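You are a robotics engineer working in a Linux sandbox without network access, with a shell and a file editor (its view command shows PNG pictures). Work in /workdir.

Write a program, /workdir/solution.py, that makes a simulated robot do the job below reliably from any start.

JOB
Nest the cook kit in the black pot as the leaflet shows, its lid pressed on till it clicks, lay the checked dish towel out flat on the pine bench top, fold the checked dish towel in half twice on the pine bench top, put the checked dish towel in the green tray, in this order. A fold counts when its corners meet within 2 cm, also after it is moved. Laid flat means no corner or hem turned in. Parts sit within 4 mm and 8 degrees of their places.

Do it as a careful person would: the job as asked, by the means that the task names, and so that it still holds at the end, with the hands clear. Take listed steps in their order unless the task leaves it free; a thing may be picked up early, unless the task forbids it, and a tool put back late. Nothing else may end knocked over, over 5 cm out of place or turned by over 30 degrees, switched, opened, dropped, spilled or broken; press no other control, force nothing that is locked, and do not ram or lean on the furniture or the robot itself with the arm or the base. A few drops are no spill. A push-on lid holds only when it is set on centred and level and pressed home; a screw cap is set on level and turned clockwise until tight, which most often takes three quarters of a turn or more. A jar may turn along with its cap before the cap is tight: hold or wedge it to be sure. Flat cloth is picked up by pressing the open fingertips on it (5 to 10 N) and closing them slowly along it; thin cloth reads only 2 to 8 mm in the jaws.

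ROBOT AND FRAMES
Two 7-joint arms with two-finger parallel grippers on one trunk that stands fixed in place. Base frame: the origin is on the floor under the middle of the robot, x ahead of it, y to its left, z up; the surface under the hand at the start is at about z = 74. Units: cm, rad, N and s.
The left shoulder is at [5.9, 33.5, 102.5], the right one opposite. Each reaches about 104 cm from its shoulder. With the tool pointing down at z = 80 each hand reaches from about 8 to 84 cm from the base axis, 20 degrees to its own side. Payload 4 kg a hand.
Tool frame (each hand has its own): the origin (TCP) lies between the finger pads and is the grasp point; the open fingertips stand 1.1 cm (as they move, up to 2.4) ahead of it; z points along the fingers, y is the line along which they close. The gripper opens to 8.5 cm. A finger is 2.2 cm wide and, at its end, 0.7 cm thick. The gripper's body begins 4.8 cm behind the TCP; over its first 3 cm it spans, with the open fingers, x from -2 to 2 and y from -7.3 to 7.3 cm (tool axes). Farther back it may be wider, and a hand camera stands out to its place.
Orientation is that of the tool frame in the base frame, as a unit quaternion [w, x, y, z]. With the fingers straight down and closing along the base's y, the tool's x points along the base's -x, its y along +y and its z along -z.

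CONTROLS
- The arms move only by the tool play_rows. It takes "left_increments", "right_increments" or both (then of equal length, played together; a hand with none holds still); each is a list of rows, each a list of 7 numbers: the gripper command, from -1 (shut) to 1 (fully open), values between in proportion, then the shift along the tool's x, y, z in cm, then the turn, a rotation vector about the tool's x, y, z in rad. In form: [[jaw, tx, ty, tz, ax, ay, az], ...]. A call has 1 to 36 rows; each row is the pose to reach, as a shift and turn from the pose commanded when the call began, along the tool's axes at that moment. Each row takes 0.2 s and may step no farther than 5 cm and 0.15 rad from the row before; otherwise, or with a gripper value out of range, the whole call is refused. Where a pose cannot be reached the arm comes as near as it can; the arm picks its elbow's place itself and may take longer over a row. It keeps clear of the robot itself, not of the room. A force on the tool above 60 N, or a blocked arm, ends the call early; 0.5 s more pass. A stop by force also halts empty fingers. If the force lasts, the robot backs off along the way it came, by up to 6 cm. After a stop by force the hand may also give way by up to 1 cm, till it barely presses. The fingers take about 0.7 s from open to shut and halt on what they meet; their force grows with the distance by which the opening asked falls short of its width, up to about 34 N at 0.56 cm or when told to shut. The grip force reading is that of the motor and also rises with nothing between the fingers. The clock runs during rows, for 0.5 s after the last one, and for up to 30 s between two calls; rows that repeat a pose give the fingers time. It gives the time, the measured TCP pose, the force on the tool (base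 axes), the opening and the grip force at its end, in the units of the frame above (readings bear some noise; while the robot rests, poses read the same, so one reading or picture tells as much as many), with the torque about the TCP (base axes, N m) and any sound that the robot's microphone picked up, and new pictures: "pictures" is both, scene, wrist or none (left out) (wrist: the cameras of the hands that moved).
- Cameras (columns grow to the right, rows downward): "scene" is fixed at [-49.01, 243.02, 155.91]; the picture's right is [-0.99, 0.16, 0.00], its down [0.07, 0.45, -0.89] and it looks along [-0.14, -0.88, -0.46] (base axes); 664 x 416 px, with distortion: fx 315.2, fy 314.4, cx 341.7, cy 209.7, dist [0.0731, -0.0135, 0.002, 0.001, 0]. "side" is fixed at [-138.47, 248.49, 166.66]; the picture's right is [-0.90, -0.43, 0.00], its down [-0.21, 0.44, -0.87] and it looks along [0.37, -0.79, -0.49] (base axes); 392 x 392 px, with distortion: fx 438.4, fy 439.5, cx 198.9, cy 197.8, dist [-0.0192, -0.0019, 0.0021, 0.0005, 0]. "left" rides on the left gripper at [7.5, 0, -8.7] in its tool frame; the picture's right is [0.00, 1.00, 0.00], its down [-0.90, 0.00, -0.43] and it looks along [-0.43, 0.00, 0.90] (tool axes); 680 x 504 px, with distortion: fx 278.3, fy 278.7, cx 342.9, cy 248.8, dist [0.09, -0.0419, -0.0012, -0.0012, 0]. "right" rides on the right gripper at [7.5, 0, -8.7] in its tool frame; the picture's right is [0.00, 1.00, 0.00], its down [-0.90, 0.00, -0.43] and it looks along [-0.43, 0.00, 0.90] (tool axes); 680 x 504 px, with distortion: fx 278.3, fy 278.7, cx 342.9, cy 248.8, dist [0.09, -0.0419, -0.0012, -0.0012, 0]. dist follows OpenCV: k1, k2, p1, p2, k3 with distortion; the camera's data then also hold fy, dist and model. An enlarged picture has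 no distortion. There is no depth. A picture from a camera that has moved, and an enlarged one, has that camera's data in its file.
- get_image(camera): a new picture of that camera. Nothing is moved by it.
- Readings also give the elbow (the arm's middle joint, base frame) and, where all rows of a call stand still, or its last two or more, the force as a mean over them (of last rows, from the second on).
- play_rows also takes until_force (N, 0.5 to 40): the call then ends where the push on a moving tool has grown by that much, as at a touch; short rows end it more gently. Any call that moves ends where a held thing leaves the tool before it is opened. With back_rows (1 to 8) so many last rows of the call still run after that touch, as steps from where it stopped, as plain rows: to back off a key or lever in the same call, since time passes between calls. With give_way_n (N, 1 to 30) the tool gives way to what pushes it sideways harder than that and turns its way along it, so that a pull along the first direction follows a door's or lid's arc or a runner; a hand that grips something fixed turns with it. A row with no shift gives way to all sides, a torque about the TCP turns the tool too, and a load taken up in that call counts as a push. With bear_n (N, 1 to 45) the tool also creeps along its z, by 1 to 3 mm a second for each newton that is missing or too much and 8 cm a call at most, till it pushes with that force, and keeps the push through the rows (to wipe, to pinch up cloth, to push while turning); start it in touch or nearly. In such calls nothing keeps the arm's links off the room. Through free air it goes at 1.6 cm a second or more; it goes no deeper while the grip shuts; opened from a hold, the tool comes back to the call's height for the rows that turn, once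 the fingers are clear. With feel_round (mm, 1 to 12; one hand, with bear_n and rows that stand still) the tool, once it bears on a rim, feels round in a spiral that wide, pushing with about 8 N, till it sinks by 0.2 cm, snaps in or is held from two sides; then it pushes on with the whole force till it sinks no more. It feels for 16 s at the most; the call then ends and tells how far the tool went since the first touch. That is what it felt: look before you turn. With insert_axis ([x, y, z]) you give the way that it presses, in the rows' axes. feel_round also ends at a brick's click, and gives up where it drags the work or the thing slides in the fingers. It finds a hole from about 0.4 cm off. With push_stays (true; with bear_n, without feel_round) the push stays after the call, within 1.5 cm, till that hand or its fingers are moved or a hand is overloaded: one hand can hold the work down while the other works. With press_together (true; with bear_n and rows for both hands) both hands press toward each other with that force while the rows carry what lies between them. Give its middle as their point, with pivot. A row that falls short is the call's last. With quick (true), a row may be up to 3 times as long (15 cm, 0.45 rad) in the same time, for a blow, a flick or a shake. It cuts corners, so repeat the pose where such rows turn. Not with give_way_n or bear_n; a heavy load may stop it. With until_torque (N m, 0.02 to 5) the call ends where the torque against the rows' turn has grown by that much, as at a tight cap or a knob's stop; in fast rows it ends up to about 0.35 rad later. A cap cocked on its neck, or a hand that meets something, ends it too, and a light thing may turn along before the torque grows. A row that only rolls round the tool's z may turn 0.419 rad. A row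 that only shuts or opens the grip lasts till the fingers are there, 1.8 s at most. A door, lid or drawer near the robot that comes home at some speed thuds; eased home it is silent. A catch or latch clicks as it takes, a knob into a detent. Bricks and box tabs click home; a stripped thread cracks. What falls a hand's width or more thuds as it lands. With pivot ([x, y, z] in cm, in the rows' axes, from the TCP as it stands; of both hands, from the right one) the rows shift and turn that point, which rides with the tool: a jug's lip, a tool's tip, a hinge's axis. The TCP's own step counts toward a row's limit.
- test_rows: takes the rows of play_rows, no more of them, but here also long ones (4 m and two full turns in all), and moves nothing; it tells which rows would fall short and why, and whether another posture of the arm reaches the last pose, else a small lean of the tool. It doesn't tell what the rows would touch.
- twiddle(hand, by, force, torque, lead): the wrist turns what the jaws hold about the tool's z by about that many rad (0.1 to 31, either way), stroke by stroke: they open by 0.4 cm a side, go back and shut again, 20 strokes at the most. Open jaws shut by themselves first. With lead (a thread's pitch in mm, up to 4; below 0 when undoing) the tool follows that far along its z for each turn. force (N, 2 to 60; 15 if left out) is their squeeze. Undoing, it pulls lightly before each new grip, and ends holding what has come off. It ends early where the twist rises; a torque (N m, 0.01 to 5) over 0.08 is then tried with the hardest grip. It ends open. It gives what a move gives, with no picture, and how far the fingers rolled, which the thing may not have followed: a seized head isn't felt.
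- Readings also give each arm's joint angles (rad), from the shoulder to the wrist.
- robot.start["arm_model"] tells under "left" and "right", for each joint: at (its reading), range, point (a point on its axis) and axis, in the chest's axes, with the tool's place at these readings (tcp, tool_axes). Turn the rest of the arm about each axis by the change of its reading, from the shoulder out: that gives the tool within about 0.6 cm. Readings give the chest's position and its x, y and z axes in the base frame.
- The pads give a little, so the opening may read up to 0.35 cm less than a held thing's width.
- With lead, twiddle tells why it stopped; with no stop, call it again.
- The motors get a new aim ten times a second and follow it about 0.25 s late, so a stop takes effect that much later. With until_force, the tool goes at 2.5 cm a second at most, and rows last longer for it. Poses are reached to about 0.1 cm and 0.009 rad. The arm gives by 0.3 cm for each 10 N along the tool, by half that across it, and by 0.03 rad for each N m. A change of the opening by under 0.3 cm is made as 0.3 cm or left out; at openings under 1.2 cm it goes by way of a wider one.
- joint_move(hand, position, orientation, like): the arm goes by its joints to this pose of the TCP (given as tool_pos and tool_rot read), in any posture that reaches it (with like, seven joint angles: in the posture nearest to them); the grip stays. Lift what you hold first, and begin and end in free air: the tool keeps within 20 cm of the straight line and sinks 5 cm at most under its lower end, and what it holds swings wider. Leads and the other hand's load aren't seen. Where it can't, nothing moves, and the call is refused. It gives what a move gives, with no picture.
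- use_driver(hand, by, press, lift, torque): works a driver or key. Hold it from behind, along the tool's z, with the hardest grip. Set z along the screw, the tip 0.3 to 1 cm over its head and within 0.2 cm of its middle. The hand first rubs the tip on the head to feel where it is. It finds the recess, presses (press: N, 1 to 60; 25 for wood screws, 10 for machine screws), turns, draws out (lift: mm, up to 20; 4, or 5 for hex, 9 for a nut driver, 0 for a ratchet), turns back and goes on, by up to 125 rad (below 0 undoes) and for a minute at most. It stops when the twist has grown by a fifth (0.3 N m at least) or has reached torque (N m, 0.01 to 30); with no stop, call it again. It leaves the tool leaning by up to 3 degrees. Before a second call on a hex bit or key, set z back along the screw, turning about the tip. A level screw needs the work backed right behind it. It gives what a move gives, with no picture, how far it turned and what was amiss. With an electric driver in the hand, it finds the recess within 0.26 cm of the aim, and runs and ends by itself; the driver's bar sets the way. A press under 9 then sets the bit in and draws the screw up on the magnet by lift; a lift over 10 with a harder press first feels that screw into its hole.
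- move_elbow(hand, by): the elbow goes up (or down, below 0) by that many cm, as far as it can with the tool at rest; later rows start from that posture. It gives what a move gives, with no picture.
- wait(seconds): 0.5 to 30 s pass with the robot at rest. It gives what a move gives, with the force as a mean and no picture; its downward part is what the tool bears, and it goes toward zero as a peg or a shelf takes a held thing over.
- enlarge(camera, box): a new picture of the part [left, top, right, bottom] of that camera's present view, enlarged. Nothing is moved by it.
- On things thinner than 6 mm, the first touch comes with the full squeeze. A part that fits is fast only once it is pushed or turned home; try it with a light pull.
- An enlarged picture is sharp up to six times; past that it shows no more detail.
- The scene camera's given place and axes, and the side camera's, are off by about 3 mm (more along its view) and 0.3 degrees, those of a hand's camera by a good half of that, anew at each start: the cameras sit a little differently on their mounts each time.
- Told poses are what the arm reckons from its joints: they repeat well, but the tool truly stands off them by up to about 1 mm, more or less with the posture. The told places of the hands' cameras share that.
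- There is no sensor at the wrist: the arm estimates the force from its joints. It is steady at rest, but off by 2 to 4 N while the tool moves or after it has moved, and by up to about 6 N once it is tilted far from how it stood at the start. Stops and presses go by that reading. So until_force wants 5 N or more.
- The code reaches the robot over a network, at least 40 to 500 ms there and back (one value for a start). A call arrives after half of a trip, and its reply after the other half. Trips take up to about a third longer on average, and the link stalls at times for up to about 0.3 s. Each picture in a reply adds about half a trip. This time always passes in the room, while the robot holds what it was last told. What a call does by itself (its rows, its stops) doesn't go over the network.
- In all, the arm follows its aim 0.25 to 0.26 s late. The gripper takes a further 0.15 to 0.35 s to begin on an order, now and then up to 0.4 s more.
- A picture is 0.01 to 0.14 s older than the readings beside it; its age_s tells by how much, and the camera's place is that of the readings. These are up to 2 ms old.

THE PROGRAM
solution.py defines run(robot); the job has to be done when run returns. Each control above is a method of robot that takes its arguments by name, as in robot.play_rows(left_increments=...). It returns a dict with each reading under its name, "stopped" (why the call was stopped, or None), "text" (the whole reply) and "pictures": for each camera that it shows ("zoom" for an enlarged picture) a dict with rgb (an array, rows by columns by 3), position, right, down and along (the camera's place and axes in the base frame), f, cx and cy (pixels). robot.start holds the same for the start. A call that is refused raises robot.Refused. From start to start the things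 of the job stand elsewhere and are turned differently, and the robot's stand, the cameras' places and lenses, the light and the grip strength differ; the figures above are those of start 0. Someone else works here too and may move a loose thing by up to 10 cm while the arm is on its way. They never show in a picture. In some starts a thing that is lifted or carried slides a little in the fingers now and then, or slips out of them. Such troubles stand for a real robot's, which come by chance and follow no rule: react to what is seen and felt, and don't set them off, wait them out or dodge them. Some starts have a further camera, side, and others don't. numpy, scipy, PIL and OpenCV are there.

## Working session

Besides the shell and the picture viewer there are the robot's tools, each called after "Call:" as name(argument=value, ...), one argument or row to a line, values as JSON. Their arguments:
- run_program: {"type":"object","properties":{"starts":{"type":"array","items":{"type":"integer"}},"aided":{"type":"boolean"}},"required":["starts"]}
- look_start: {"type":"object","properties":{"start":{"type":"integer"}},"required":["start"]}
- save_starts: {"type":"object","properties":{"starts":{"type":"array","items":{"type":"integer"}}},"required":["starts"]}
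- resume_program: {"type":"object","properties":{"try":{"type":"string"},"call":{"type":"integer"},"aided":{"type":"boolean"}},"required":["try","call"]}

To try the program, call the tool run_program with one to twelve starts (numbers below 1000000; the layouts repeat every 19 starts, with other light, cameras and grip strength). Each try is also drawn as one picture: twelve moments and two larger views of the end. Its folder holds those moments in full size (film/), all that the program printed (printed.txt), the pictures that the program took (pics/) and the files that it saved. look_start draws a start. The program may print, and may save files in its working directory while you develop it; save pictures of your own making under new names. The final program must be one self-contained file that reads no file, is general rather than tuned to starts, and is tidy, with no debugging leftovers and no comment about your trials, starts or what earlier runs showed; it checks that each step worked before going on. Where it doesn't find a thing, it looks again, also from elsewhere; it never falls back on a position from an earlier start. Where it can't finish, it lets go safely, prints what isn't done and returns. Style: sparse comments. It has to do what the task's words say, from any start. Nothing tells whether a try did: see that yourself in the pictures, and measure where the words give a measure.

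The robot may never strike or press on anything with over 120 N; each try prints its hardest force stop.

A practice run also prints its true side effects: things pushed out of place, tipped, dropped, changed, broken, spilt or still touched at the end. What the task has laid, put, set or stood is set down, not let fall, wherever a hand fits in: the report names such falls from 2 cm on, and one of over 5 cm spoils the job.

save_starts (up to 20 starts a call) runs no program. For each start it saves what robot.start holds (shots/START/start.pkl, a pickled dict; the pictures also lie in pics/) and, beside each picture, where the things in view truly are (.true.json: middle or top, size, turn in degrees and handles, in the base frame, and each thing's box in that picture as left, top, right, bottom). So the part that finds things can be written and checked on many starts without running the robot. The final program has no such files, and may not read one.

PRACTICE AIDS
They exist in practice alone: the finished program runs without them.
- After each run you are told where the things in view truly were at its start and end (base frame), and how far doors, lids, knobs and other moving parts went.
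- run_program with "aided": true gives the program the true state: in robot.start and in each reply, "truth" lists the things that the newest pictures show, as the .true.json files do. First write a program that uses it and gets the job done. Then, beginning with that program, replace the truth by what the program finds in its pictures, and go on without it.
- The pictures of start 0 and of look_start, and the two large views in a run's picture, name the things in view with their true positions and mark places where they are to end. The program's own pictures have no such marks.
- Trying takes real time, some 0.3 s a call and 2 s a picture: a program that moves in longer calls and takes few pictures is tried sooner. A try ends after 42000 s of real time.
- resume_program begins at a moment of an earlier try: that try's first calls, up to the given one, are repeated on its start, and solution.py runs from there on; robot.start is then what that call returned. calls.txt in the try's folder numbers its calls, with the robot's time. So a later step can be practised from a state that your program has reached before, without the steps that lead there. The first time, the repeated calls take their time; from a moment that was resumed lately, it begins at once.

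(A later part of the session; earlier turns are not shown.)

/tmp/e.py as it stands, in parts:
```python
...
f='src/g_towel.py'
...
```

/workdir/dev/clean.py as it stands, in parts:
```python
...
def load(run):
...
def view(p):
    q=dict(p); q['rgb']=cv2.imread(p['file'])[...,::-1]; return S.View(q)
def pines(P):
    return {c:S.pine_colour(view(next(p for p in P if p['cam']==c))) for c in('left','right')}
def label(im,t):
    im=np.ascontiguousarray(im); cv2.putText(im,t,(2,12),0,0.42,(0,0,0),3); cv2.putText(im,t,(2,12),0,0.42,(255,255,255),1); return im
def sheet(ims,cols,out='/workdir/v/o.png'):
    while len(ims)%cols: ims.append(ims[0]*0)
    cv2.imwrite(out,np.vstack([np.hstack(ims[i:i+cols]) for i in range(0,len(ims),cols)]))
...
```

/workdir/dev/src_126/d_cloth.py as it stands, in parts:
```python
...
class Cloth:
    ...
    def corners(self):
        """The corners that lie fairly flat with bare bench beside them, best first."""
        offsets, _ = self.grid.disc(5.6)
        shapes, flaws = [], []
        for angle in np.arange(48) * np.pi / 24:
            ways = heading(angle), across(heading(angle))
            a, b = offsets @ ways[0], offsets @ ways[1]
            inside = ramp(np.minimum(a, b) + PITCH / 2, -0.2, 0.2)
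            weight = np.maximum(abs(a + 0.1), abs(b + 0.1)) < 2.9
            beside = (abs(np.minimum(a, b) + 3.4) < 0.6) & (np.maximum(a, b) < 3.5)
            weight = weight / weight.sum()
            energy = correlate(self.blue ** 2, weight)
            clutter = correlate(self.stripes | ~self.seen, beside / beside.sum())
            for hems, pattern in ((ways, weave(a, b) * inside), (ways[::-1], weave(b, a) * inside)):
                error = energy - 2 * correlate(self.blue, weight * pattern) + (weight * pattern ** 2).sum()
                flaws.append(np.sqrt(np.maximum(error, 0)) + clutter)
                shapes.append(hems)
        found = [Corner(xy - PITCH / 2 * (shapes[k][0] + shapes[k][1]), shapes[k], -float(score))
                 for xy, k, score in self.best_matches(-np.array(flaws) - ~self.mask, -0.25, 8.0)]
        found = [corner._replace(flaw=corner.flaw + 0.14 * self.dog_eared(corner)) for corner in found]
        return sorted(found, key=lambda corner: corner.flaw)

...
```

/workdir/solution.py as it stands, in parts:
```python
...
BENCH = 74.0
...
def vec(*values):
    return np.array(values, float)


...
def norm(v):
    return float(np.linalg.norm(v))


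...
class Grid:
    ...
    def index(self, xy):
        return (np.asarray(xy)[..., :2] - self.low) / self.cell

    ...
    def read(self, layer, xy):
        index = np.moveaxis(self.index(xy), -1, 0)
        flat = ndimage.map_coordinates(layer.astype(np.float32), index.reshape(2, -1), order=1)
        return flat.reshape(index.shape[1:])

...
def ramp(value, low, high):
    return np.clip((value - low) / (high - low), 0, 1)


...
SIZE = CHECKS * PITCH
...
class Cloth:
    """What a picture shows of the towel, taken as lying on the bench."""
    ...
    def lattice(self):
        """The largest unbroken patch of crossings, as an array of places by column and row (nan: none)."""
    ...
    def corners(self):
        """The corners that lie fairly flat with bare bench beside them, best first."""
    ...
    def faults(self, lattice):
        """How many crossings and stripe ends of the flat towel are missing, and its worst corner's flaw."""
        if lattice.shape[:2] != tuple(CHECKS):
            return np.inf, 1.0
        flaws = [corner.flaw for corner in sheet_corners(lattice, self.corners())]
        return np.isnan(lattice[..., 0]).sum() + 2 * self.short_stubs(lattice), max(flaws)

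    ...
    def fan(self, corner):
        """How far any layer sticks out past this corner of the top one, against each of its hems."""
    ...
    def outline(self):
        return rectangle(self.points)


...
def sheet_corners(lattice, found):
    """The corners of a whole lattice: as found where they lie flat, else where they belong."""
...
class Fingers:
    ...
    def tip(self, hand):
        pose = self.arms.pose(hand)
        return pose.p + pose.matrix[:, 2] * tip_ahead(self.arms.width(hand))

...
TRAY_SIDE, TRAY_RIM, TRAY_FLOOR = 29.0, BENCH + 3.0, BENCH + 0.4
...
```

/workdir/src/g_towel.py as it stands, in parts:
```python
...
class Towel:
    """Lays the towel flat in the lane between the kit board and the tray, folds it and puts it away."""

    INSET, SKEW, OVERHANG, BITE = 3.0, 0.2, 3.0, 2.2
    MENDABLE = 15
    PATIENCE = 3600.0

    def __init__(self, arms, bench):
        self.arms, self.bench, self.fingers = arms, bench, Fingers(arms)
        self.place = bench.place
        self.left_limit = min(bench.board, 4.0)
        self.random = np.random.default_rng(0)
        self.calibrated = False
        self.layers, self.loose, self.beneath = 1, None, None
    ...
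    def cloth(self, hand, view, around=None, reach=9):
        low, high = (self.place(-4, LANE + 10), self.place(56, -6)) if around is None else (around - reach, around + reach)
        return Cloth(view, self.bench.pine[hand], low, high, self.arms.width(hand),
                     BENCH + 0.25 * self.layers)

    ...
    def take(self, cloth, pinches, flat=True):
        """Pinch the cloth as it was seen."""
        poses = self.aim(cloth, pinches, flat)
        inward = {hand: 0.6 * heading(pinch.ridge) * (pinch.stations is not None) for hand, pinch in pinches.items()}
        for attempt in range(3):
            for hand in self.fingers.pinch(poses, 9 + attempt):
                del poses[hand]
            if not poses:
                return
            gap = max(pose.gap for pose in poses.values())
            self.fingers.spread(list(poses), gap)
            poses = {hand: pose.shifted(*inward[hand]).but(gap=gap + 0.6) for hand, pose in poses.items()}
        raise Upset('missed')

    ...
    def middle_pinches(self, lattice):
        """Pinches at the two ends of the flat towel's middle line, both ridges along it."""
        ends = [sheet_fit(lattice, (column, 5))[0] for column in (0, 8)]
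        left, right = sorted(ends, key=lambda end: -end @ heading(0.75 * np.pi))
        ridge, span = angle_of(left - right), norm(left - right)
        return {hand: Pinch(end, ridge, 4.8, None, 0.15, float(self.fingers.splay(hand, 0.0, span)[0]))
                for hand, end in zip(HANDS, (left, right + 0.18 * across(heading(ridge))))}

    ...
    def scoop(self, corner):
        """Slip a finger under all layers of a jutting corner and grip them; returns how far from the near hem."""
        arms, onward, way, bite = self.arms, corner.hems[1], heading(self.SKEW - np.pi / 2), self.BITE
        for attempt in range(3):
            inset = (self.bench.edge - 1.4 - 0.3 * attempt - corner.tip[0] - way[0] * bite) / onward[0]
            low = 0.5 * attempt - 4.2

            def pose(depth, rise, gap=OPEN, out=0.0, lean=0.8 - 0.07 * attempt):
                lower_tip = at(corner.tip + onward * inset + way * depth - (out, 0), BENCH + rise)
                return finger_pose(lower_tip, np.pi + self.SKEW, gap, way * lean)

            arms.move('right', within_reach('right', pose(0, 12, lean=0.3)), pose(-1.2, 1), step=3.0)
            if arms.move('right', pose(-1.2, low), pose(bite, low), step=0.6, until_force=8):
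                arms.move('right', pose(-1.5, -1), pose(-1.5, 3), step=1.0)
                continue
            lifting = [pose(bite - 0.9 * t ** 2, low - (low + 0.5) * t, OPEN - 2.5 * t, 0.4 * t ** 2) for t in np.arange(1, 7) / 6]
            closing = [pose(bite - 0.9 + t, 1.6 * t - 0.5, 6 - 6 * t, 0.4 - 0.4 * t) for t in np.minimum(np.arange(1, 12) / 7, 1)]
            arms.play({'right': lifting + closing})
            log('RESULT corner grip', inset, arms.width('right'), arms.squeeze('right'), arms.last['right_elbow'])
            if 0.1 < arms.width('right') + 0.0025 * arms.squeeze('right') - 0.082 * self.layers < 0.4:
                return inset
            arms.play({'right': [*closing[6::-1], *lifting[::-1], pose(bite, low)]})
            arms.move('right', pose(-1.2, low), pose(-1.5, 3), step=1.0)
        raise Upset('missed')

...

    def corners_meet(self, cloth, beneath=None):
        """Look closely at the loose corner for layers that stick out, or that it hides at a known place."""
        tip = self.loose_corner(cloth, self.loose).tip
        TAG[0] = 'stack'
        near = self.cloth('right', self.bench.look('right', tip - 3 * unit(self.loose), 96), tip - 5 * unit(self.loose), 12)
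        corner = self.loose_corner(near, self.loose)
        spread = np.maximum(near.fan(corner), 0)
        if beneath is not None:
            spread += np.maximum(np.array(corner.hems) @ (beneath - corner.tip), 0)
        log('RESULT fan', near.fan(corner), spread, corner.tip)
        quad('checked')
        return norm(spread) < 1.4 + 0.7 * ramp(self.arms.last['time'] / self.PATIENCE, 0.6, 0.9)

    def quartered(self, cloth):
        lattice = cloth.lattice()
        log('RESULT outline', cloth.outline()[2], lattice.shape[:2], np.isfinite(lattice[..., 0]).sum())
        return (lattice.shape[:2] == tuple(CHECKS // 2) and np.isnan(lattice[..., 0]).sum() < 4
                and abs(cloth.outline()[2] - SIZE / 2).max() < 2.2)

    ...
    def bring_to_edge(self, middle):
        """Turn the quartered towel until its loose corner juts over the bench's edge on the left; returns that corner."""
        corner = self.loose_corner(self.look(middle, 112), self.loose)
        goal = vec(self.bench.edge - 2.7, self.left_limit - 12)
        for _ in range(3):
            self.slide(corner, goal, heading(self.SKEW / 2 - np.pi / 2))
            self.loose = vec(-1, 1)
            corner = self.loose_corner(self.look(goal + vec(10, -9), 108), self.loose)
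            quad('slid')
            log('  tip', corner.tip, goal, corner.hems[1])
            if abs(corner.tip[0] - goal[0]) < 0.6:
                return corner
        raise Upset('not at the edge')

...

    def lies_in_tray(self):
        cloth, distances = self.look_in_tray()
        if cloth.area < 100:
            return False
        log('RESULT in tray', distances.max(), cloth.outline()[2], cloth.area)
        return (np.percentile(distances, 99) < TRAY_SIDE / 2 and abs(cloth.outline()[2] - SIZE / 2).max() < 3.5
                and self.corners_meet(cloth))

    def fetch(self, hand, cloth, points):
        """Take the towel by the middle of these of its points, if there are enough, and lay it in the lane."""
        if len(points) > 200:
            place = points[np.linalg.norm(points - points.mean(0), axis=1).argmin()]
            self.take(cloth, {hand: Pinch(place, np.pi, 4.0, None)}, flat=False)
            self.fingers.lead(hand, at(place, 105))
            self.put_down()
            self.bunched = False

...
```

View /workdir/v/o.png

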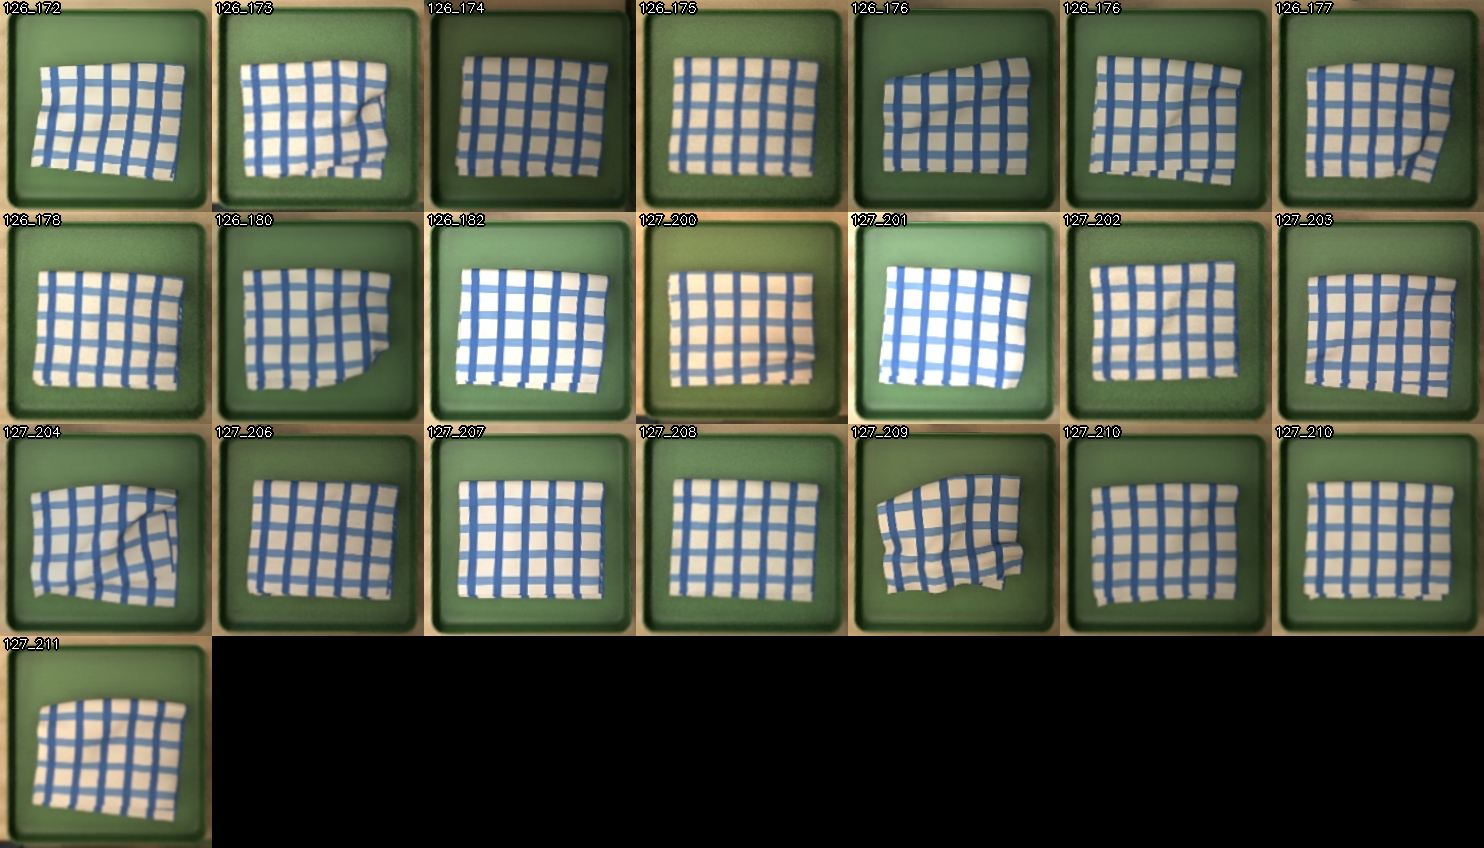

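```bash
cd /workdir && ls -l --time-style=+%H:%M runs/127_start*/calls.txt | awk '{print $6,$7}'; python3 - <<'E'
p='src/g_towel.py'; s=open(p).read()
def rep(a,b):
    global s
    assert s.count(a)==1,(a,s.count(a)); s=s.replace(a,b)
rep("PATIENCE = 3600.0","PATIENCE = 5400.0")
rep("right + 0.18 * across","right + 0.3 * across")
rep("""        for attempt in range(3):
            inset = (self.bench.edge - 1.4 - 0.3 * attempt - corner.tip[0] - way[0] * bite) / onward[0]
""","""        for attempt, room in enumerate((1.4, 1.7, 1.2)):
            inset = (self.bench.edge - room - corner.tip[0] - way[0] * bite) / onward[0]
""")
rep("corner.tip + onward * inset + way * depth - (out, 0), BENCH + rise)","corner.tip + onward * inset + way * bite + (-out, bite - depth), BENCH + rise)")
rep("OPEN - 2.5 * t, 0.4 * t ** 2)","OPEN - 2.5 * t, 0.55 * t ** 2)")
rep("6 - 6 * t, 0.4 - 0.4 * t)","6 - 6 * t, 0.55 * (1 - t))")
rep("- 0.082 * self.layers < 0.4:","- 0.082 * self.layers < 0.24:")
rep("vec(self.bench.edge - 2.7, self.left_limit - 12)","vec(self.bench.edge - 2.45, self.left_limit - 12)")
rep("spread = np.maximum(near.fan(corner), 0)","spread = abs(near.fan(corner))")
rep("return norm(spread) < 1.4 + 0.7 * ramp(self.arms.last['time'] / self.PATIENCE, 0.6, 0.9)","return norm(spread) < 1.3 + 0.7 * self.leniency()")
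rep("""    def corners_meet(self""",'''    def leniency(self):
        """How much of the checks' safety margin is given up as time runs short."""
        return ramp(self.arms.last['time'] / self.PATIENCE, 0.45, 0.9)

    def corners_meet(self''')
i=s.index("    def lies_in_tray"); print(s[i:s.index("    def fetch")])
rep("""        if cloth.area < 100:
            return False
        return (np.percentile(distances, 99) < TRAY_SIDE / 2 and abs(cloth.outline()[2] - SIZE / 2).max() < 3.5
                and self.corners_meet(cloth))
""","""        return (cloth.area > (0.79 - 0.08 * self.leniency()) * np.prod(SIZE / 2)
                and np.percentile(distances, 99) < TRAY_SIDE / 2 and self.quartered(cloth) and self.corners_meet(cloth))
""")
open(p,'w').write(s)
E
python3 dev/strip.py; diff dev/solution_127.py solution.py; python3 dev/story.py 126_start181 | cut -c1-900
```

```text
00:00 runs/127_start200/calls.txt
00:00 runs/127_start201/calls.txt
00:00 runs/127_start202/calls.txt
00:00 runs/127_start203/calls.txt
00:00 runs/127_start204/calls.txt
00:00 runs/127_start205/calls.txt
00:00 runs/127_start206/calls.txt
00:00 runs/127_start207/calls.txt
00:00 runs/127_start208/calls.txt
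00:00 runs/127_start209/calls.txt
00:00 runs/127_start210/calls.txt
00:00 runs/127_start211/calls.txt
    def lies_in_tray(self):
        cloth, distances = self.look_in_tray()
        if cloth.area < 100:
            return False
        log('RESULT in tray', distances.max(), cloth.outline()[2], cloth.area)
        return (np.percentile(distances, 99) < TRAY_SIDE / 2 and abs(cloth.outline()[2] - SIZE / 2).max() < 3.5
                and self.corners_meet(cloth))


181 kit@190 (.22) s40 s47 L1+ (.52) s50 L0+ (.90) f13/0.31 P U:out_of_reach (.90) f12/0.31 P U:out_of_reach (.90) f12/0.31 s50 L0+ (.97) f1/0.31 P (.92) f1/0.31 L1+ (.96) f2/0.31 P (.96) f1/0.31 P (.93) f1/0.31 L0+ (.95) f4/0.31 P (.98) f1/0.31 P U:out_of_reach (.98) f1/0.31 L0+ (.98) f1/0.31 P (.97) f1/0.31 L0+Traceback (most recent call last):
  File "<stdin>", line 25, in <module>
  File "<stdin>", line 4, in rep
AssertionError: ('        if cloth.area < 100:\n            return False\n        return (np.percentile(distances, 99) < TRAY_SIDE / 2 and abs(cloth.outline()[2] - SIZE / 2).max() < 3.5\n                and self.corners_meet(cloth))\n', 0)
```

```bash
cd /workdir && python3 - <<'E'
p='src/g_towel.py'; s=open(p).read()
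def rep(a,b):
    global s
    assert s.count(a)==1,(a,s.count(a)); s=s.replace(a,b)
rep("PATIENCE = 3600.0","PATIENCE = 5400.0")
rep("right + 0.18 * across","right + 0.3 * across")
rep("""        for attempt in range(3):
            inset = (self.bench.edge - 1.4 - 0.3 * attempt - corner.tip[0] - way[0] * bite) / onward[0]
""","""        for attempt, room in enumerate((1.4, 1.7, 1.2)):
            inset = (self.bench.edge - room - corner.tip[0] - way[0] * bite) / onward[0]
""")
rep("corner.tip + onward * inset + way * depth - (out, 0), BENCH + rise)","corner.tip + onward * inset + way * bite + (-out, bite - depth), BENCH + rise)")
rep("OPEN - 2.5 * t, 0.4 * t ** 2)","OPEN - 2.5 * t, 0.55 * t ** 2)")
rep("6 - 6 * t, 0.4 - 0.4 * t)","6 - 6 * t, 0.55 * (1 - t))")
rep("- 0.082 * self.layers < 0.4:","- 0.082 * self.layers < 0.24:")
rep("vec(self.bench.edge - 2.7, self.left_limit - 12)","vec(self.bench.edge - 2.45, self.left_limit - 12)")
rep("spread = np.maximum(near.fan(corner), 0)","spread = abs(near.fan(corner))")
rep("return norm(spread) < 1.4 + 0.7 * ramp(self.arms.last['time'] / self.PATIENCE, 0.6, 0.9)","return norm(spread) < 1.3 + 0.7 * self.leniency()")
rep("""    def corners_meet(self""",'''    def leniency(self):
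        """How much of the checks' safety margin is given up as time runs short."""
        return ramp(self.arms.last['time'] / self.PATIENCE, 0.45, 0.9)

    def corners_meet(self''')
rep("""        if cloth.area < 100:
            return False
        log('RESULT in tray', distances.max(), cloth.outline()[2], cloth.area)
        return (np.percentile(distances, 99) < TRAY_SIDE / 2 and abs(cloth.outline()[2] - SIZE / 2).max() < 3.5
                and self.corners_meet(cloth))
""","""        return (cloth.area > (0.79 - 0.08 * self.leniency()) * np.prod(SIZE / 2)
                and np.percentile(distances, 99) < TRAY_SIDE / 2 and self.quartered(cloth) and self.corners_meet(cloth))
""")
open(p,'w').write(s)
E
python3 dev/strip.py; diff dev/solution_127.py solution.py | grep -c '^>'
cat > dev/flaws.py <<'E'
import sys; sys.path.insert(0,'/workdir/dev'); from clean import *
ims=[]
for r in sys.argv[1:]:
    P=load(r); pine=pines(P)['right']
    for p in P:
        if p['cam']=='right' and p['position'][2]>129:
            m=np.array(p['position'][:2])-(3,0); c=S.Cloth(view(p),pine,m-(30,36),m+(32,32),8.5,74.25); L=c.lattice(); f=c.faults(L)
            if f[0]<=3 and f[1]>0.185:
                k=max(S.sheet_corners(L,c.corners()),key=lambda k:k.flaw); t=k.tip+2*(k.hems[0]+k.hems[1])
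                ims.append(label(top(p,0,0,0.07,tuple(t-6),tuple(t+6))[:170,:170],f"{r[4:]} {p['n']} f{f[0]}/{f[1]:.2f}"))
sheet(ims,10)
E
python3 dev/flaws.py 126_181 126_174 127_{202,205,207,209,210,200,201}
```

```text
17
```

View /workdir/v/o.png

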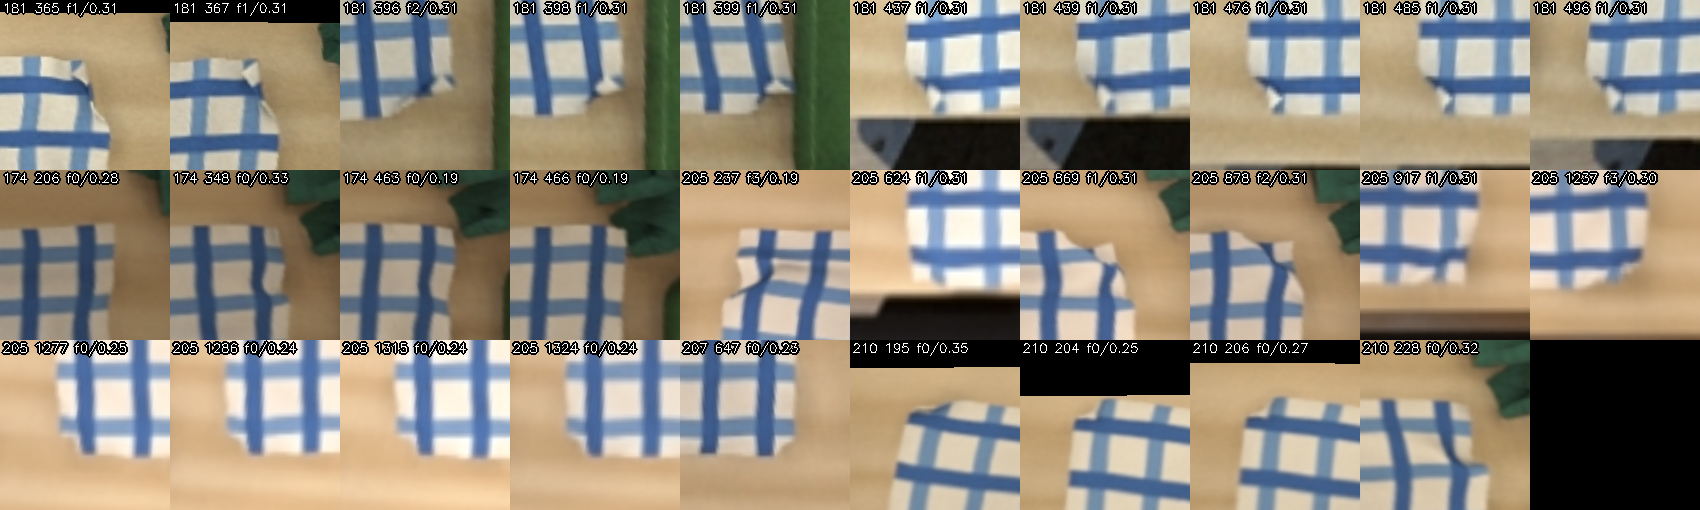

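```bash
cd /workdir && sed -i 's/corner.flaw + 0.14 \* self.dog_eared/corner.flaw + 0.16 * self.dog_eared/' src/d_cloth.py && python3 dev/strip.py && python3 -c "import solution" && diff dev/solution_127.py solution.py | grep '^>' ; cp solution.py dev/solution_128.py
```

```text
>         found = [corner._replace(flaw=corner.flaw + 0.16 * self.dog_eared(corner)) for corner in found]
>     PATIENCE = 5400.0
>                 for hand, end in zip(HANDS, (left, right + 0.3 * across(heading(ridge))))}
>         for attempt, room in enumerate((1.4, 1.7, 1.2)):
>             inset = (self.bench.edge - room - corner.tip[0] - way[0] * bite) / onward[0]
>                 lower_tip = at(corner.tip + onward * inset + way * bite + (-out, bite - depth), BENCH + rise)
>             lifting = [pose(bite - 0.9 * t ** 2, low - (low + 0.5) * t, OPEN - 2.5 * t, 0.55 * t ** 2) for t in np.arange(1, 7) / 6]
>             closing = [pose(bite - 0.9 + t, 1.6 * t - 0.5, 6 - 6 * t, 0.55 * (1 - t)) for t in np.minimum(np.arange(1, 12) / 7, 1)]
>             if 0.1 < arms.width('right') + 0.0025 * arms.squeeze('right') - 0.082 * self.layers < 0.24:
>     def leniency(self):
>         """How much of the checks' safety margin is given up as time runs short."""
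>         return ramp(self.arms.last['time'] / self.PATIENCE, 0.45, 0.9)
> 
>         spread = abs(near.fan(corner))
>         return norm(spread) < 1.3 + 0.7 * self.leniency()
>         goal = vec(self.bench.edge - 2.45, self.left_limit - 12)
>         return (cloth.area > (0.79 - 0.08 * self.leniency()) * np.prod(SIZE / 2)
>                 and np.percentile(distances, 99) < TRAY_SIDE / 2 and self.quartered(cloth) and self.corners_meet(cloth))
```

Call:
run_program(
  starts=[212,213,214,215,216,217,218,222,223,224,225,226],
)

```text
start 212: the program ran to its end; ended at 2810 s after 1261 calls; force stops 0; side effects: none; picture: runs/128_start212/film.png
truly, at the start (base frame, cm): windscreen ring middle [52.5, 42.3, 77.7], turned -74.0 degrees; brass dish middle [31.9, 36.5, 75.9], turned 26.0 degrees; purple can stove middle [41.5, 39.5, 77.2], turned -90.0 degrees; orange flame cover middle [41.3, 22.5, 76.7], turned -90.0 degrees; white fuel measure middle [41.5, 33.3, 75.7], turned -104.0 degrees; billy lid middle [31.3, 25.0, 76.3], turned -90.0 degrees; checked dish towel middle [49.6, -0.3, 76.9], its own corners [[50.0, -13.4, 74.1], [46.1, -2.9, 74.1], [57.1, 9.4, 74.1], [47.3, -5.6, 80.5]], 15% lying open; pine bench top top [61.5, -5.5, 74.0], turned 90.0 degrees; camp tray top [41.5, -42.3, 74.4], turned -98.0 degrees; black billy pot middle [52.3, 23.8, 78.8], turned -90.0 degrees; cook kit board middle [42.5, 31.0, 75.0], turned -90.0 degrees
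truly, at the end (base frame, cm): windscreen ring middle [52.3, 23.5, 78.0], turned -75.0 degrees; brass dish middle [52.4, 23.5, 76.2], turned 27.0 degrees; purple can stove middle [52.4, 23.5, 77.7], turned -90.0 degrees; orange flame cover middle [52.5, 23.4, 79.7], turned -90.0 degrees; billy lid middle [52.3, 23.6, 83.4], turned -90.0 degrees; checked dish towel middle [41.3, -42.2, 74.8], its own corners [[34.5, -31.0, 75.8], [33.7, -30.9, 74.6], [33.8, -30.9, 74.8], [34.1, -31.2, 75.7]], 26% lying open; pine bench top top [61.5, -5.5, 74.0], turned 90.0 degrees; camp tray top [41.8, -42.3, 74.4], turned -97.0 degrees; cook kit board middle [42.5, 31.0, 75.0], turned -90.0 degrees; black billy pot middle [52.3, 23.6, 78.8], turned -91.0 degrees
truly, parts that move: brown kit box right front ear turns from 90 (shut) to 0 (open) degrees: -0 at the start, -0 to -0 on the way, -0 at the end; brown kit box right side turns from 90 (shut) to 0 (open) degrees: 0 at the start, 0 to 0 on the way, 0 at the end; brown kit box right back ear turns from 90 (shut) to 0 (open) degrees: 0 at the start, 0 to 0 on the way, 0 at the end; brown kit box right lid wing turns from 90 (shut) to 0 (open) degrees: 0 at the start, 0 to 0 on the way, 0 at the end

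start 213: the program ran to its end; ended at 204 s after 118 calls; force stops 0; side effects: nest stove on the floor; picture: runs/128_start213/film.png
truly, at the start (base frame, cm): windscreen ring middle [56.3, 25.7, 77.7], turned -166.0 degrees; brass dish middle [33.0, 25.8, 75.9], turned -19.0 degrees; purple can stove middle [46.5, 24.5, 77.2], turned -90.0 degrees; orange flame cover middle [46.3, 7.5, 76.7], turned -90.0 degrees; white fuel measure middle [46.9, 17.6, 75.7], turned 73.0 degrees; billy lid middle [36.3, 10.0, 76.3], turned -90.0 degrees; checked dish towel middle [53.0, -13.7, 76.3], its own corners [[53.5, -26.6, 74.1], [48.2, -18.0, 74.1], [60.7, -5.3, 74.1], [63.2, -14.0, 74.7]], 17% lying open; pine bench top top [66.5, -20.5, 74.0], turned 90.0 degrees; camp tray top [48.4, -55.3, 74.4], turned -91.0 degrees; cook kit board middle [47.5, 16.0, 75.0], turned -90.0 degrees; black billy pot middle [57.3, 8.8, 78.8], turned -90.0 degrees; cook kit leaflet middle [89.9, -19.3, 87.3], turned -77.0 degrees
truly, at the end (base frame, cm): windscreen ring middle [57.4, 9.2, 78.0], turned -164.0 degrees; brass dish middle [57.3, 9.1, 76.2], turned -19.0 degrees; purple can stove middle [54.3, 131.8, 2.9], turned -15.0 degrees; orange flame cover middle [46.3, 7.5, 76.7], turned -90.0 degrees; white fuel measure middle [46.9, 17.6, 75.7], turned 73.0 degrees; billy lid middle [36.3, 10.0, 76.3], turned -90.0 degrees; checked dish towel middle [53.0, -13.7, 76.3], its own corners [[53.5, -26.6, 74.1], [48.2, -18.0, 74.1], [60.7, -5.3, 74.1], [63.2, -14.0, 74.7]], 17% lying open; pine bench top top [66.5, -20.5, 74.0], turned 90.0 degrees; camp tray top [48.4, -55.3, 74.4], turned -91.0 degrees; black billy pot middle [57.4, 9.2, 78.8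], turned -89.0 degrees; cook kit board middle [47.5, 16.0, 75.0], turned -90.0 degrees
Not done: the can stove is not nested; the towel is not laid flat, folded or put in the tray.

start 214: the program ran to its end; ended at 665 s after 340 calls; force stops 0; side effects: none; picture: runs/128_start214/film.png
truly, at the start (base frame, cm): windscreen ring middle [51.1, 27.0, 77.7], turned -4.0 degrees; brass dish middle [27.6, 26.5, 75.9], turned 163.0 degrees; purple can stove middle [41.5, 29.5, 77.2], turned -90.0 degrees; orange flame cover middle [41.3, 12.5, 76.7], turned -90.0 degrees; white fuel measure middle [40.5, 21.2, 75.7], turned -90.0 degrees; billy lid middle [31.3, 15.0, 76.3], turned -90.0 degrees; checked dish towel middle [56.9, -13.4, 76.3], its own corners [[56.5, -27.1, 74.1], [52.6, -17.2, 74.1], [62.1, 0.5, 74.1], [63.4, -16.8, 74.6]], 19% lying open; camp tray top [41.6, -48.4, 74.4], turned -73.0 degrees; black billy pot middle [52.3, 13.8, 78.8], turned -90.0 degrees; cook kit board middle [42.5, 21.0, 75.0], turned -90.0 degrees
truly, at the end (base frame, cm): windscreen ring middle [52.3, 13.9, 78.0], turned -5.0 degrees; brass dish middle [52.3, 13.9, 76.2], turned 164.0 degrees; purple can stove middle [52.3, 13.9, 77.7], turned -104.0 degrees; orange flame cover middle [52.4, 13.9, 79.7], turned -90.0 degrees; billy lid middle [52.3, 13.9, 83.4], turned -90.0 degrees; checked dish towel middle [40.3, -49.0, 74.9], its own corners [[30.5, -40.2, 75.1], [30.4, -40.4, 75.2], [30.1, -40.8, 75.3], [30.5, -40.4, 74.5]], 25% lying open; pine bench top top [61.5, -15.5, 74.0], turned 90.0 degrees; camp tray top [41.6, -48.7, 74.4], turned -73.0 degrees; cook kit board middle [42.5, 21.0, 75.0], turned -90.0 degrees; black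 billy pot middle [52.3, 13.9, 78.8], turned -91.0 degrees
truly, parts that move: brown kit box right side turns from 90 (shut) to 0 (open) degrees: 0 at the start, 0 to 0 on the way, 0 at the end

start 215: the program ran to its end; ended at 4134 s after 1721 calls; force stops 0; side effects: none; picture: runs/128_start215/film.png
truly, at the start (base frame, cm): windscreen ring middle [52.2, 21.5, 77.7], turned -166.0 degrees; brass dish middle [29.2, 27.1, 75.9], turned 143.0 degrees; purple can stove middle [41.5, 24.5, 77.2], turned -90.0 degrees; orange flame cover middle [41.3, 7.5, 76.7], turned -90.0 degrees; white fuel measure middle [40.5, 16.2, 75.7], turned -90.0 degrees; billy lid middle [31.3, 10.0, 76.3], turned -90.0 degrees; checked dish towel middle [52.2, -15.7, 76.6], its own corners [[53.8, -29.5, 74.1], [48.5, -17.6, 74.1], [58.5, -6.3, 74.1], [48.2, -20.0, 77.8]], 16% lying open; pine bench top top [61.5, -20.5, 74.0], turned 90.0 degrees; camp tray top [43.7, -54.5, 74.4], turned -82.0 degrees; cook kit board middle [42.5, 16.0, 75.0], turned -90.0 degrees; black billy pot middle [52.3, 8.8, 78.8], turned -90.0 degrees
truly, at the end (base frame, cm): windscreen ring middle [52.5, 8.7, 78.0], turned -166.0 degrees; brass dish middle [52.3, 8.7, 76.2], turned 143.0 degrees; purple can stove middle [52.6, 8.7, 77.7], turned -90.0 degrees; orange flame cover middle [52.6, 8.7, 79.7], turned -92.0 degrees; billy lid middle [52.4, 8.7, 83.4], turned -90.0 degrees; checked dish towel middle [42.8, -54.0, 75.0], its own corners [[34.4, -44.8, 75.3], [33.5, -44.6, 75.0], [33.2, -44.7, 74.7], [33.7, -45.0, 75.5]], 25% lying open; pine bench top top [61.5, -20.5, 74.0], turned 90.0 degrees; camp tray top [43.6, -54.2, 74.4], turned -82.0 degrees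; cook kit board middle [42.5, 16.0, 75.0], turned -90.0 degrees; black billy pot middle [52.4, 8.7, 78.8], turned -90.0 degrees
truly, parts that move: brown kit box right side turns from 90 (shut) to 0 (open) degrees: 0 at the start, 0 to 0 on the way, 0 at the end

start 216: the program ran to its end; ended at 5524 s after 2137 calls; force stops 0; side effects: none; picture: runs/128_start216/film.png
truly, at the start (base frame, cm): windscreen ring middle [58.7, 28.0, 77.7], turned 85.0 degrees; brass dish middle [32.7, 22.3, 75.9], turned -146.0 degrees; purple can stove middle [47.5, 27.5, 77.2], turned -132.0 degrees; orange flame cover middle [46.3, 7.5, 76.7], turned -90.0 degrees; white fuel measure middle [46.7, 13.9, 75.7], turned 114.0 degrees; billy lid middle [36.3, 10.0, 76.3], turned -90.0 degrees; checked dish towel middle [57.9, -19.2, 76.8], its own corners [[60.9, -33.4, 74.1], [54.5, -24.3, 74.1], [62.0, -7.5, 74.1], [57.8, -24.0, 81.0]], 16% lying open; pine bench top top [66.5, -20.5, 74.0], turned 90.0 degrees; camp tray top [46.6, -57.7, 74.4], turned -91.0 degrees; cook kit board middle [47.5, 16.0, 75.0], turned -90.0 degrees; black billy pot middle [57.3, 8.8, 78.8], turned -90.0 degrees
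truly, at the end (base frame, cm): windscreen ring middle [57.5, 8.8, 78.0], turned 84.0 degrees; brass dish middle [57.5, 8.8, 76.2], turned -146.0 degrees; purple can stove middle [57.5, 8.8, 77.7], turned -121.0 degrees; orange flame cover middle [57.6, 8.7, 79.7], turned -91.0 degrees; billy lid middle [57.5, 8.7, 83.4], turned -91.0 degrees; checked dish towel middle [38.4, -22.5, 74.3], its own corners [[31.8, -42.1, 74.3], [24.8, -8.1, 74.2], [24.7, -7.2, 73.7], [32.4, -42.1, 74.1]], 50% lying open; pine bench top top [66.5, -20.5, 74.0], turned 90.0 degrees; camp tray top [47.0, -57.5, 74.4], turned -91.0 degrees; black billy pot middle [57.5, 8.7, 78.8], turned -91.0 degrees; cook kit board middle [47.5, 16.0, 75.0], turned -90.0 degrees
truly, parts that move: brown kit box right side turns from 90 (shut) to 0 (open) degrees: 0 at the start, 0 to 0 on the way, 0 at the end
Not done: the towel is not folded and put in the tray.

start 217: the program ran to its end; ended at 698 s after 336 calls; force stops 0; side effects: none; picture: runs/128_start217/film.png
truly, at the start (base frame, cm): windscreen ring middle [52.5, 38.5, 77.7], turned -90.0 degrees; brass dish middle [29.6, 42.7, 75.9], turned -130.0 degrees; purple can stove middle [41.0, 42.3, 77.2], turned 83.0 degrees; orange flame cover middle [41.3, 22.5, 76.7], turned -90.0 degrees; white fuel measure middle [43.9, 29.9, 75.7], turned 157.0 degrees; billy lid middle [31.3, 25.0, 76.3], turned -90.0 degrees; checked dish towel middle [47.9, -3.9, 76.2], its own corners [[52.5, -16.9, 74.1], [45.5, -7.9, 74.1], [49.6, 10.6, 74.1], [56.9, -3.3, 74.3]], 19% lying open; pine bench top top [61.5, -5.5, 74.0], turned 90.0 degrees; camp tray top [41.8, -34.6, 74.4], turned -89.0 degrees; cook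 kit board middle [42.5, 31.0, 75.0], turned -90.0 degrees; black billy pot middle [52.3, 23.8, 78.8], turned -90.0 degrees
truly, at the end (base frame, cm): windscreen ring middle [52.3, 23.6, 78.0], turned -90.0 degrees; brass dish middle [52.2, 23.7, 76.2], turned -129.0 degrees; purple can stove middle [52.3, 23.6, 77.7], turned 83.0 degrees; orange flame cover middle [52.2, 23.6, 79.7], turned -90.0 degrees; billy lid middle [52.2, 23.6, 83.4], turned -90.0 degrees; checked dish towel middle [40.6, -34.9, 74.7], its own corners [[31.8, -24.3, 74.9], [32.2, -24.5, 75.0], [32.8, -24.3, 75.1], [31.7, -24.7, 74.5]], 26% lying open; pine bench top top [61.5, -5.5, 74.0], turned 90.0 degrees; camp tray top [41.9, -34.6, 74.4], turned -89.0 degrees; cook kit board middle [42.5, 31.0, 75.0], turned -90.0 degrees; black billy pot middle [52.2, 23.6, 78.8], turned -90.0 degrees
truly, parts that move: brown kit box right side turns from 90 (shut) to 0 (open) degrees: 0 at the start, 0 to 0 on the way, 0 at the end

start 218: the program ran to its end; ended at 813 s after 366 calls; force stops 0; side effects: none; picture: runs/128_start218/film.png
truly, at the start (base frame, cm): windscreen ring middle [52.5, 28.5, 77.7], turned -90.0 degrees; brass dish middle [29.1, 32.1, 75.9], turned 140.0 degrees; purple can stove middle [41.5, 29.5, 77.2], turned -90.0 degrees; orange flame cover middle [41.3, 12.5, 76.7], turned -90.0 degrees; white fuel measure middle [37.2, 20.4, 75.7], turned 167.0 degrees; billy lid middle [28.4, 15.3, 76.3], turned -2.0 degrees; checked dish towel middle [47.8, -8.7, 76.6], its own corners [[48.2, -21.5, 74.1], [44.4, -10.7, 74.1], [55.0, 0.8, 74.1], [49.8, -12.1, 80.6]], 15% lying open; pine bench top top [61.5, -15.5, 74.0], turned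 90.0 degrees; camp tray top [43.2, -50.5, 74.4], turned -96.0 degrees; cook kit board middle [42.5, 21.0, 75.0], turned -90.0 degrees; black billy pot middle [52.3, 13.8, 78.8], turned -90.0 degrees
truly, at the end (base frame, cm): windscreen ring middle [52.3, 13.8, 78.0], turned -91.0 degrees; brass dish middle [52.2, 14.0, 76.2], turned 140.0 degrees; purple can stove middle [52.2, 13.9, 77.7], turned -90.0 degrees; orange flame cover middle [52.3, 13.7, 79.7], turned -90.0 degrees; billy lid middle [52.2, 13.8, 83.4], turned -2.0 degrees; checked dish towel middle [42.4, -50.0, 75.0], its own corners [[35.2, -39.6, 75.6], [35.0, -39.1, 75.7], [34.2, -39.3, 74.5], [35.4, -39.3, 76.1]], 26% lying open; pine bench top top [61.5, -15.5, 74.0], turned 90.0 degrees; camp tray top [43.5, -50.5, 74.4], turned -96.0 degrees; cook kit board middle [42.5, 21.0, 75.0], turned -90.0 degrees; black billy pot middle [52.2, 13.8, 78.8], turned -90.0 degrees
truly, parts that move: brown kit box right side turns from 90 (shut) to 0 (open) degrees: 0 at the start, 0 to 0 on the way, 0 at the end

start 222: the program ran to its end; ended at 2871 s after 1151 calls; force stops 0; side effects: none; picture: runs/128_start222/film.png
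truly, at the start (base frame, cm): windscreen ring middle [52.5, 28.5, 77.7], turned -90.0 degrees; brass dish middle [26.6, 30.5, 75.9], turned -47.0 degrees; purple can stove middle [39.3, 26.8, 77.2], turned -107.0 degrees; orange flame cover middle [41.3, 12.5, 76.7], turned -90.0 degrees; white fuel measure middle [44.2, 20.4, 75.7], turned -86.0 degrees; billy lid middle [30.8, 12.9, 76.3], turned 93.0 degrees; checked dish towel middle [51.6, -13.9, 76.4], its own corners [[53.5, -25.6, 74.1], [47.8, -17.7, 74.1], [56.8, -3.5, 74.1], [55.4, -19.2, 78.4]], 18% lying open; pine bench top top [61.5, -15.5, 74.0], turned 90.0 degrees; camp tray top [40.3, -46.8, 74.4], turned -95.0 degrees; black billy pot middle [52.3, 13.8, 78.8], turned -90.0 degrees; cook kit board middle [42.5, 21.0, 75.0], turned -90.0 degrees; cook kit leaflet middle [85.0, -15.2, 87.3], turned -103.0 degrees
truly, at the end (base frame, cm): windscreen ring middle [52.5, 13.9, 78.0], turned -90.0 degrees; brass dish middle [52.4, 13.9, 76.2], turned -48.0 degrees; purple can stove middle [52.5, 13.9, 77.7], turned -133.0 degrees; orange flame cover middle [52.7, 14.0, 79.7], turned -90.0 degrees; billy lid middle [52.4, 13.9, 83.4], turned 93.0 degrees; checked dish towel middle [39.0, -47.2, 75.2], its own corners [[33.1, -35.4, 74.6], [33.8, -36.0, 76.2], [32.9, -35.7, 75.8], [33.2, -35.5, 74.8]], 24% lying open; pine bench top top [61.5, -15.5, 74.0], turned 90.0 degrees; camp tray top [40.6, -46.9, 74.4], turned -95.0 degrees; cook kit board middle [42.5, 21.0, 75.0], turned -90.0 degrees; black billy pot middle [52.4, 13.9, 78.8], turned -90.0 degrees
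truly, parts that move: brown kit box right side turns from 90 (shut) to 0 (open) degrees: 0 at the start, 0 to 0 on the way, 0 at the end

start 223: the program ran to its end; ended at 1071 s after 492 calls; force stops 0; side effects: none; picture: runs/128_start223/film.png
truly, at the start (base frame, cm): windscreen ring middle [51.5, 25.9, 77.7], turned 94.0 degrees; brass dish middle [31.5, 29.0, 75.9], turned -90.0 degrees; purple can stove middle [41.5, 29.5, 77.2], turned -90.0 degrees; orange flame cover middle [41.3, 12.5, 76.7], turned -90.0 degrees; white fuel measure middle [39.1, 21.4, 75.7], turned 110.0 degrees; billy lid middle [28.4, 13.9, 76.3], turned 154.0 degrees; checked dish towel middle [53.3, -15.9, 76.5], its own corners [[55.1, -28.4, 74.1], [49.2, -21.3, 74.1], [59.3, -5.7, 74.1], [60.3, -20.3, 76.5]], 15% lying open; pine bench top top [61.5, -15.5, 74.0], turned 90.0 degrees; camp tray top [42.7, -43.9, 74.4], turned -104.0 degrees; black billy pot middle [52.3, 13.8, 78.8], turned -90.0 degrees; cook kit board middle [42.5, 21.0, 75.0], turned -90.0 degrees; green tray middle [42.7, -43.9, 75.5], turned -104.0 degrees
truly, at the end (base frame, cm): windscreen ring middle [52.5, 13.8, 78.0], turned 93.0 degrees; brass dish middle [52.6, 13.8, 76.2], turned -89.0 degrees; purple can stove middle [52.6, 13.8, 77.7], turned -166.0 degrees; orange flame cover middle [52.5, 13.9, 79.7], turned -88.0 degrees; billy lid middle [52.5, 13.9, 83.4], turned 157.0 degrees; checked dish towel middle [41.8, -43.7, 75.2], its own corners [[37.9, -30.9, 74.8], [37.5, -31.7, 75.2], [37.0, -31.6, 75.5], [38.6, -31.2, 74.5]], 23% lying open; pine bench top top [61.5, -15.5, 74.0], turned 90.0 degrees; camp tray top [42.7, -43.9, 74.4], turned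 -104.0 degrees; cook kit board middle [42.5, 21.0, 75.0], turned -90.0 degrees; black billy pot middle [52.5, 13.9, 78.8], turned -90.0 degrees
truly, parts that move: brown kit box right side turns from 90 (shut) to 0 (open) degrees: 0 at the start, 0 to 0 on the way, 0 at the end

start 224: the program ran to its end; ended at 848 s after 411 calls; force stops 0; side effects: none; picture: runs/128_start224/film.png
truly, at the start (base frame, cm): windscreen ring middle [53.2, 27.7, 77.7], turned -176.0 degrees; brass dish middle [26.8, 24.1, 75.9], turned 73.0 degrees; purple can stove middle [40.4, 24.3, 77.2], turned -15.0 degrees; orange flame cover middle [41.3, 7.5, 76.7], turned -90.0 degrees; white fuel measure middle [44.4, 15.7, 75.7], turned 4.0 degrees; billy lid middle [31.3, 10.0, 76.3], turned -90.0 degrees; checked dish towel middle [48.1, -12.0, 76.3], its own corners [[48.1, -25.3, 74.4], [43.9, -14.8, 74.1], [57.1, -3.4, 74.1], [52.9, -18.9, 74.2]], 19% lying open; pine bench top top [61.5, -20.5, 74.0], turned 90.0 degrees; camp tray top [42.0, -48.1, 74.4], turned -80.0 degrees; cook kit board middle [42.5, 16.0, 75.0], turned -90.0 degrees; black billy pot middle [52.3, 8.8, 78.8], turned -90.0 degrees; green tray middle [42.0, -48.1, 75.5], turned -80.0 degrees
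truly, at the end (base frame, cm): windscreen ring middle [52.5, 8.8, 78.0], turned -176.0 degrees; brass dish middle [52.4, 8.9, 76.2], turned 73.0 degrees; purple can stove middle [52.3, 8.8, 77.7], turned -27.0 degrees; orange flame cover middle [52.3, 8.8, 79.7], turned -90.0 degrees; billy lid middle [52.4, 8.8, 83.4], turned -90.0 degrees; checked dish towel middle [40.4, -49.2, 75.2], its own corners [[31.7, -39.5, 74.7], [32.1, -39.5, 74.6], [32.0, -39.6, 74.5], [31.9, -39.7, 74.9]], 24% lying open; pine bench top top [61.5, -20.5, 74.0], turned 90.0 degrees; camp tray top [42.0, -48.5, 74.4], turned -80.0 degrees; cook kit board middle [42.5, 16.0, 75.0], turned -90.0 degrees; black billy pot middle [52.4, 8.8, 78.8], turned -88.0 degrees
truly, parts that move: brown kit box right side turns from 90 (shut) to 0 (open) degrees: 0 at the start, 0 to 0 on the way, 0 at the end

start 225: the program ran to its end; ended at 718 s after 319 calls; force stops 0; side effects: none; picture: runs/128_start225/film.png
truly, at the start (base frame, cm): windscreen ring middle [52.5, 28.5, 77.7], turned -90.0 degrees; brass dish middle [31.8, 30.3, 75.9], turned 138.0 degrees; purple can stove middle [43.7, 30.5, 77.2], turned -89.0 degrees; orange flame cover middle [41.3, 12.5, 76.7], turned -90.0 degrees; white fuel measure middle [40.5, 21.2, 75.7], turned -90.0 degrees; billy lid middle [31.3, 15.0, 76.3], turned -90.0 degrees; checked dish towel middle [53.6, -12.5, 76.1], its own corners [[55.5, -24.9, 74.1], [49.7, -18.3, 74.1], [57.6, -1.9, 74.1], [61.3, -15.0, 75.7]], 19% lying open; pine bench top top [61.5, -15.5, 74.0], turned 90.0 degrees; camp tray top [43.0, -43.5, 74.4], turned -80.0 degrees; cook kit board middle [42.5, 21.0, 75.0], turned -90.0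 degrees; black billy pot middle [52.3, 13.8, 78.8], turned -90.0 degrees
truly, at the end (base frame, cm): windscreen ring middle [52.4, 13.9, 78.0], turned -90.0 degrees; brass dish middle [52.5, 13.9, 76.2], turned 138.0 degrees; purple can stove middle [52.3, 13.9, 77.7], turned -164.0 degrees; orange flame cover middle [52.5, 14.0, 79.7], turned -90.0 degrees; billy lid middle [52.3, 13.9, 83.4], turned -90.0 degrees; checked dish towel middle [41.6, -44.5, 74.9], its own corners [[32.2, -35.2, 74.5], [31.9, -35.1, 75.1], [32.7, -35.0, 75.2], [32.0, -35.7, 74.5]], 25% lying open; pine bench top top [61.5, -15.5, 74.0], turned 90.0 degrees; camp tray top [43.1, -43.8, 74.4], turned -80.0 degrees; cook kit board middle [42.5, 21.0, 75.0], turned -90.0 degrees; black billy pot middle [52.3, 13.9, 78.8], turned -90.0 degrees
truly, parts that move: brown kit box right side turns from 90 (shut) to 0 (open) degrees: 0 at the start, 0 to 0 on the way, 0 at the end

start 226: the program ran to its end; ended at 1211 s after 524 calls; force stops 0; side effects: none; picture: runs/128_start226/film.png
truly, at the start (base frame, cm): windscreen ring middle [56.1, 30.0, 77.7], turned 177.0 degrees; brass dish middle [35.9, 31.3, 75.9], turned 14.0 degrees; purple can stove middle [46.5, 34.5, 77.2], turned -90.0 degrees; orange flame cover middle [46.3, 17.5, 76.7], turned -90.0 degrees; white fuel measure middle [43.6, 28.2, 75.7], turned -100.0 degrees; billy lid middle [36.3, 20.0, 76.3], turned -90.0 degrees; checked dish towel middle [52.1, -9.6, 76.3], its own corners [[54.0, -23.0, 74.1], [47.8, -13.0, 74.1], [58.4, 2.4, 74.1], [56.8, -14.5, 77.8]], 18% lying open; pine bench top top [66.5, -10.5, 74.0], turned 90.0 degrees; camp tray top [44.6, -40.5, 74.4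], turned -91.0 degrees; cook kit board middle [47.5, 26.0, 75.0], turned -90.0 degrees; black billy pot middle [57.3, 18.8, 78.8], turned -90.0 degrees; cook kit leaflet middle [90.4, -8.5, 87.3], turned -99.0 degrees; green tray middle [44.6, -40.5, 75.5], turned -91.0 degrees
truly, at the end (base frame, cm): windscreen ring middle [57.4, 18.7, 78.0], turned 177.0 degrees; brass dish middle [57.5, 18.7, 76.2], turned 14.0 degrees; purple can stove middle [57.5, 18.7, 77.7], turned -135.0 degrees; orange flame cover middle [57.4, 18.7, 79.7], turned -90.0 degrees; billy lid middle [57.4, 18.7, 83.4], turned -90.0 degrees; checked dish towel middle [43.4, -40.9, 75.1], its own corners [[35.3, -30.2, 74.9], [36.3, -29.9, 75.4], [35.6, -30.0, 75.2], [35.8, -29.9, 74.8]], 24% lying open; pine bench top top [66.5, -10.5, 74.0], turned 90.0 degrees; camp tray top [44.7, -40.6, 74.4], turned -91.0 degrees; cook kit board middle [47.5, 26.0, 75.0], turned -90.0 degrees; black billy pot middle [57.4, 18.7, 78.8], turned -90.0 degrees
truly, parts that move: brown kit box right back ear turns from 90 (shut) to 0 (open) degrees: 0 at the start, 0 to 0 on the way, 0 at the end; brown kit box right side turns from 90 (shut) to 0 (open) degrees: 0 at the start, 0 to 0 on the way, 0 at the end
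```

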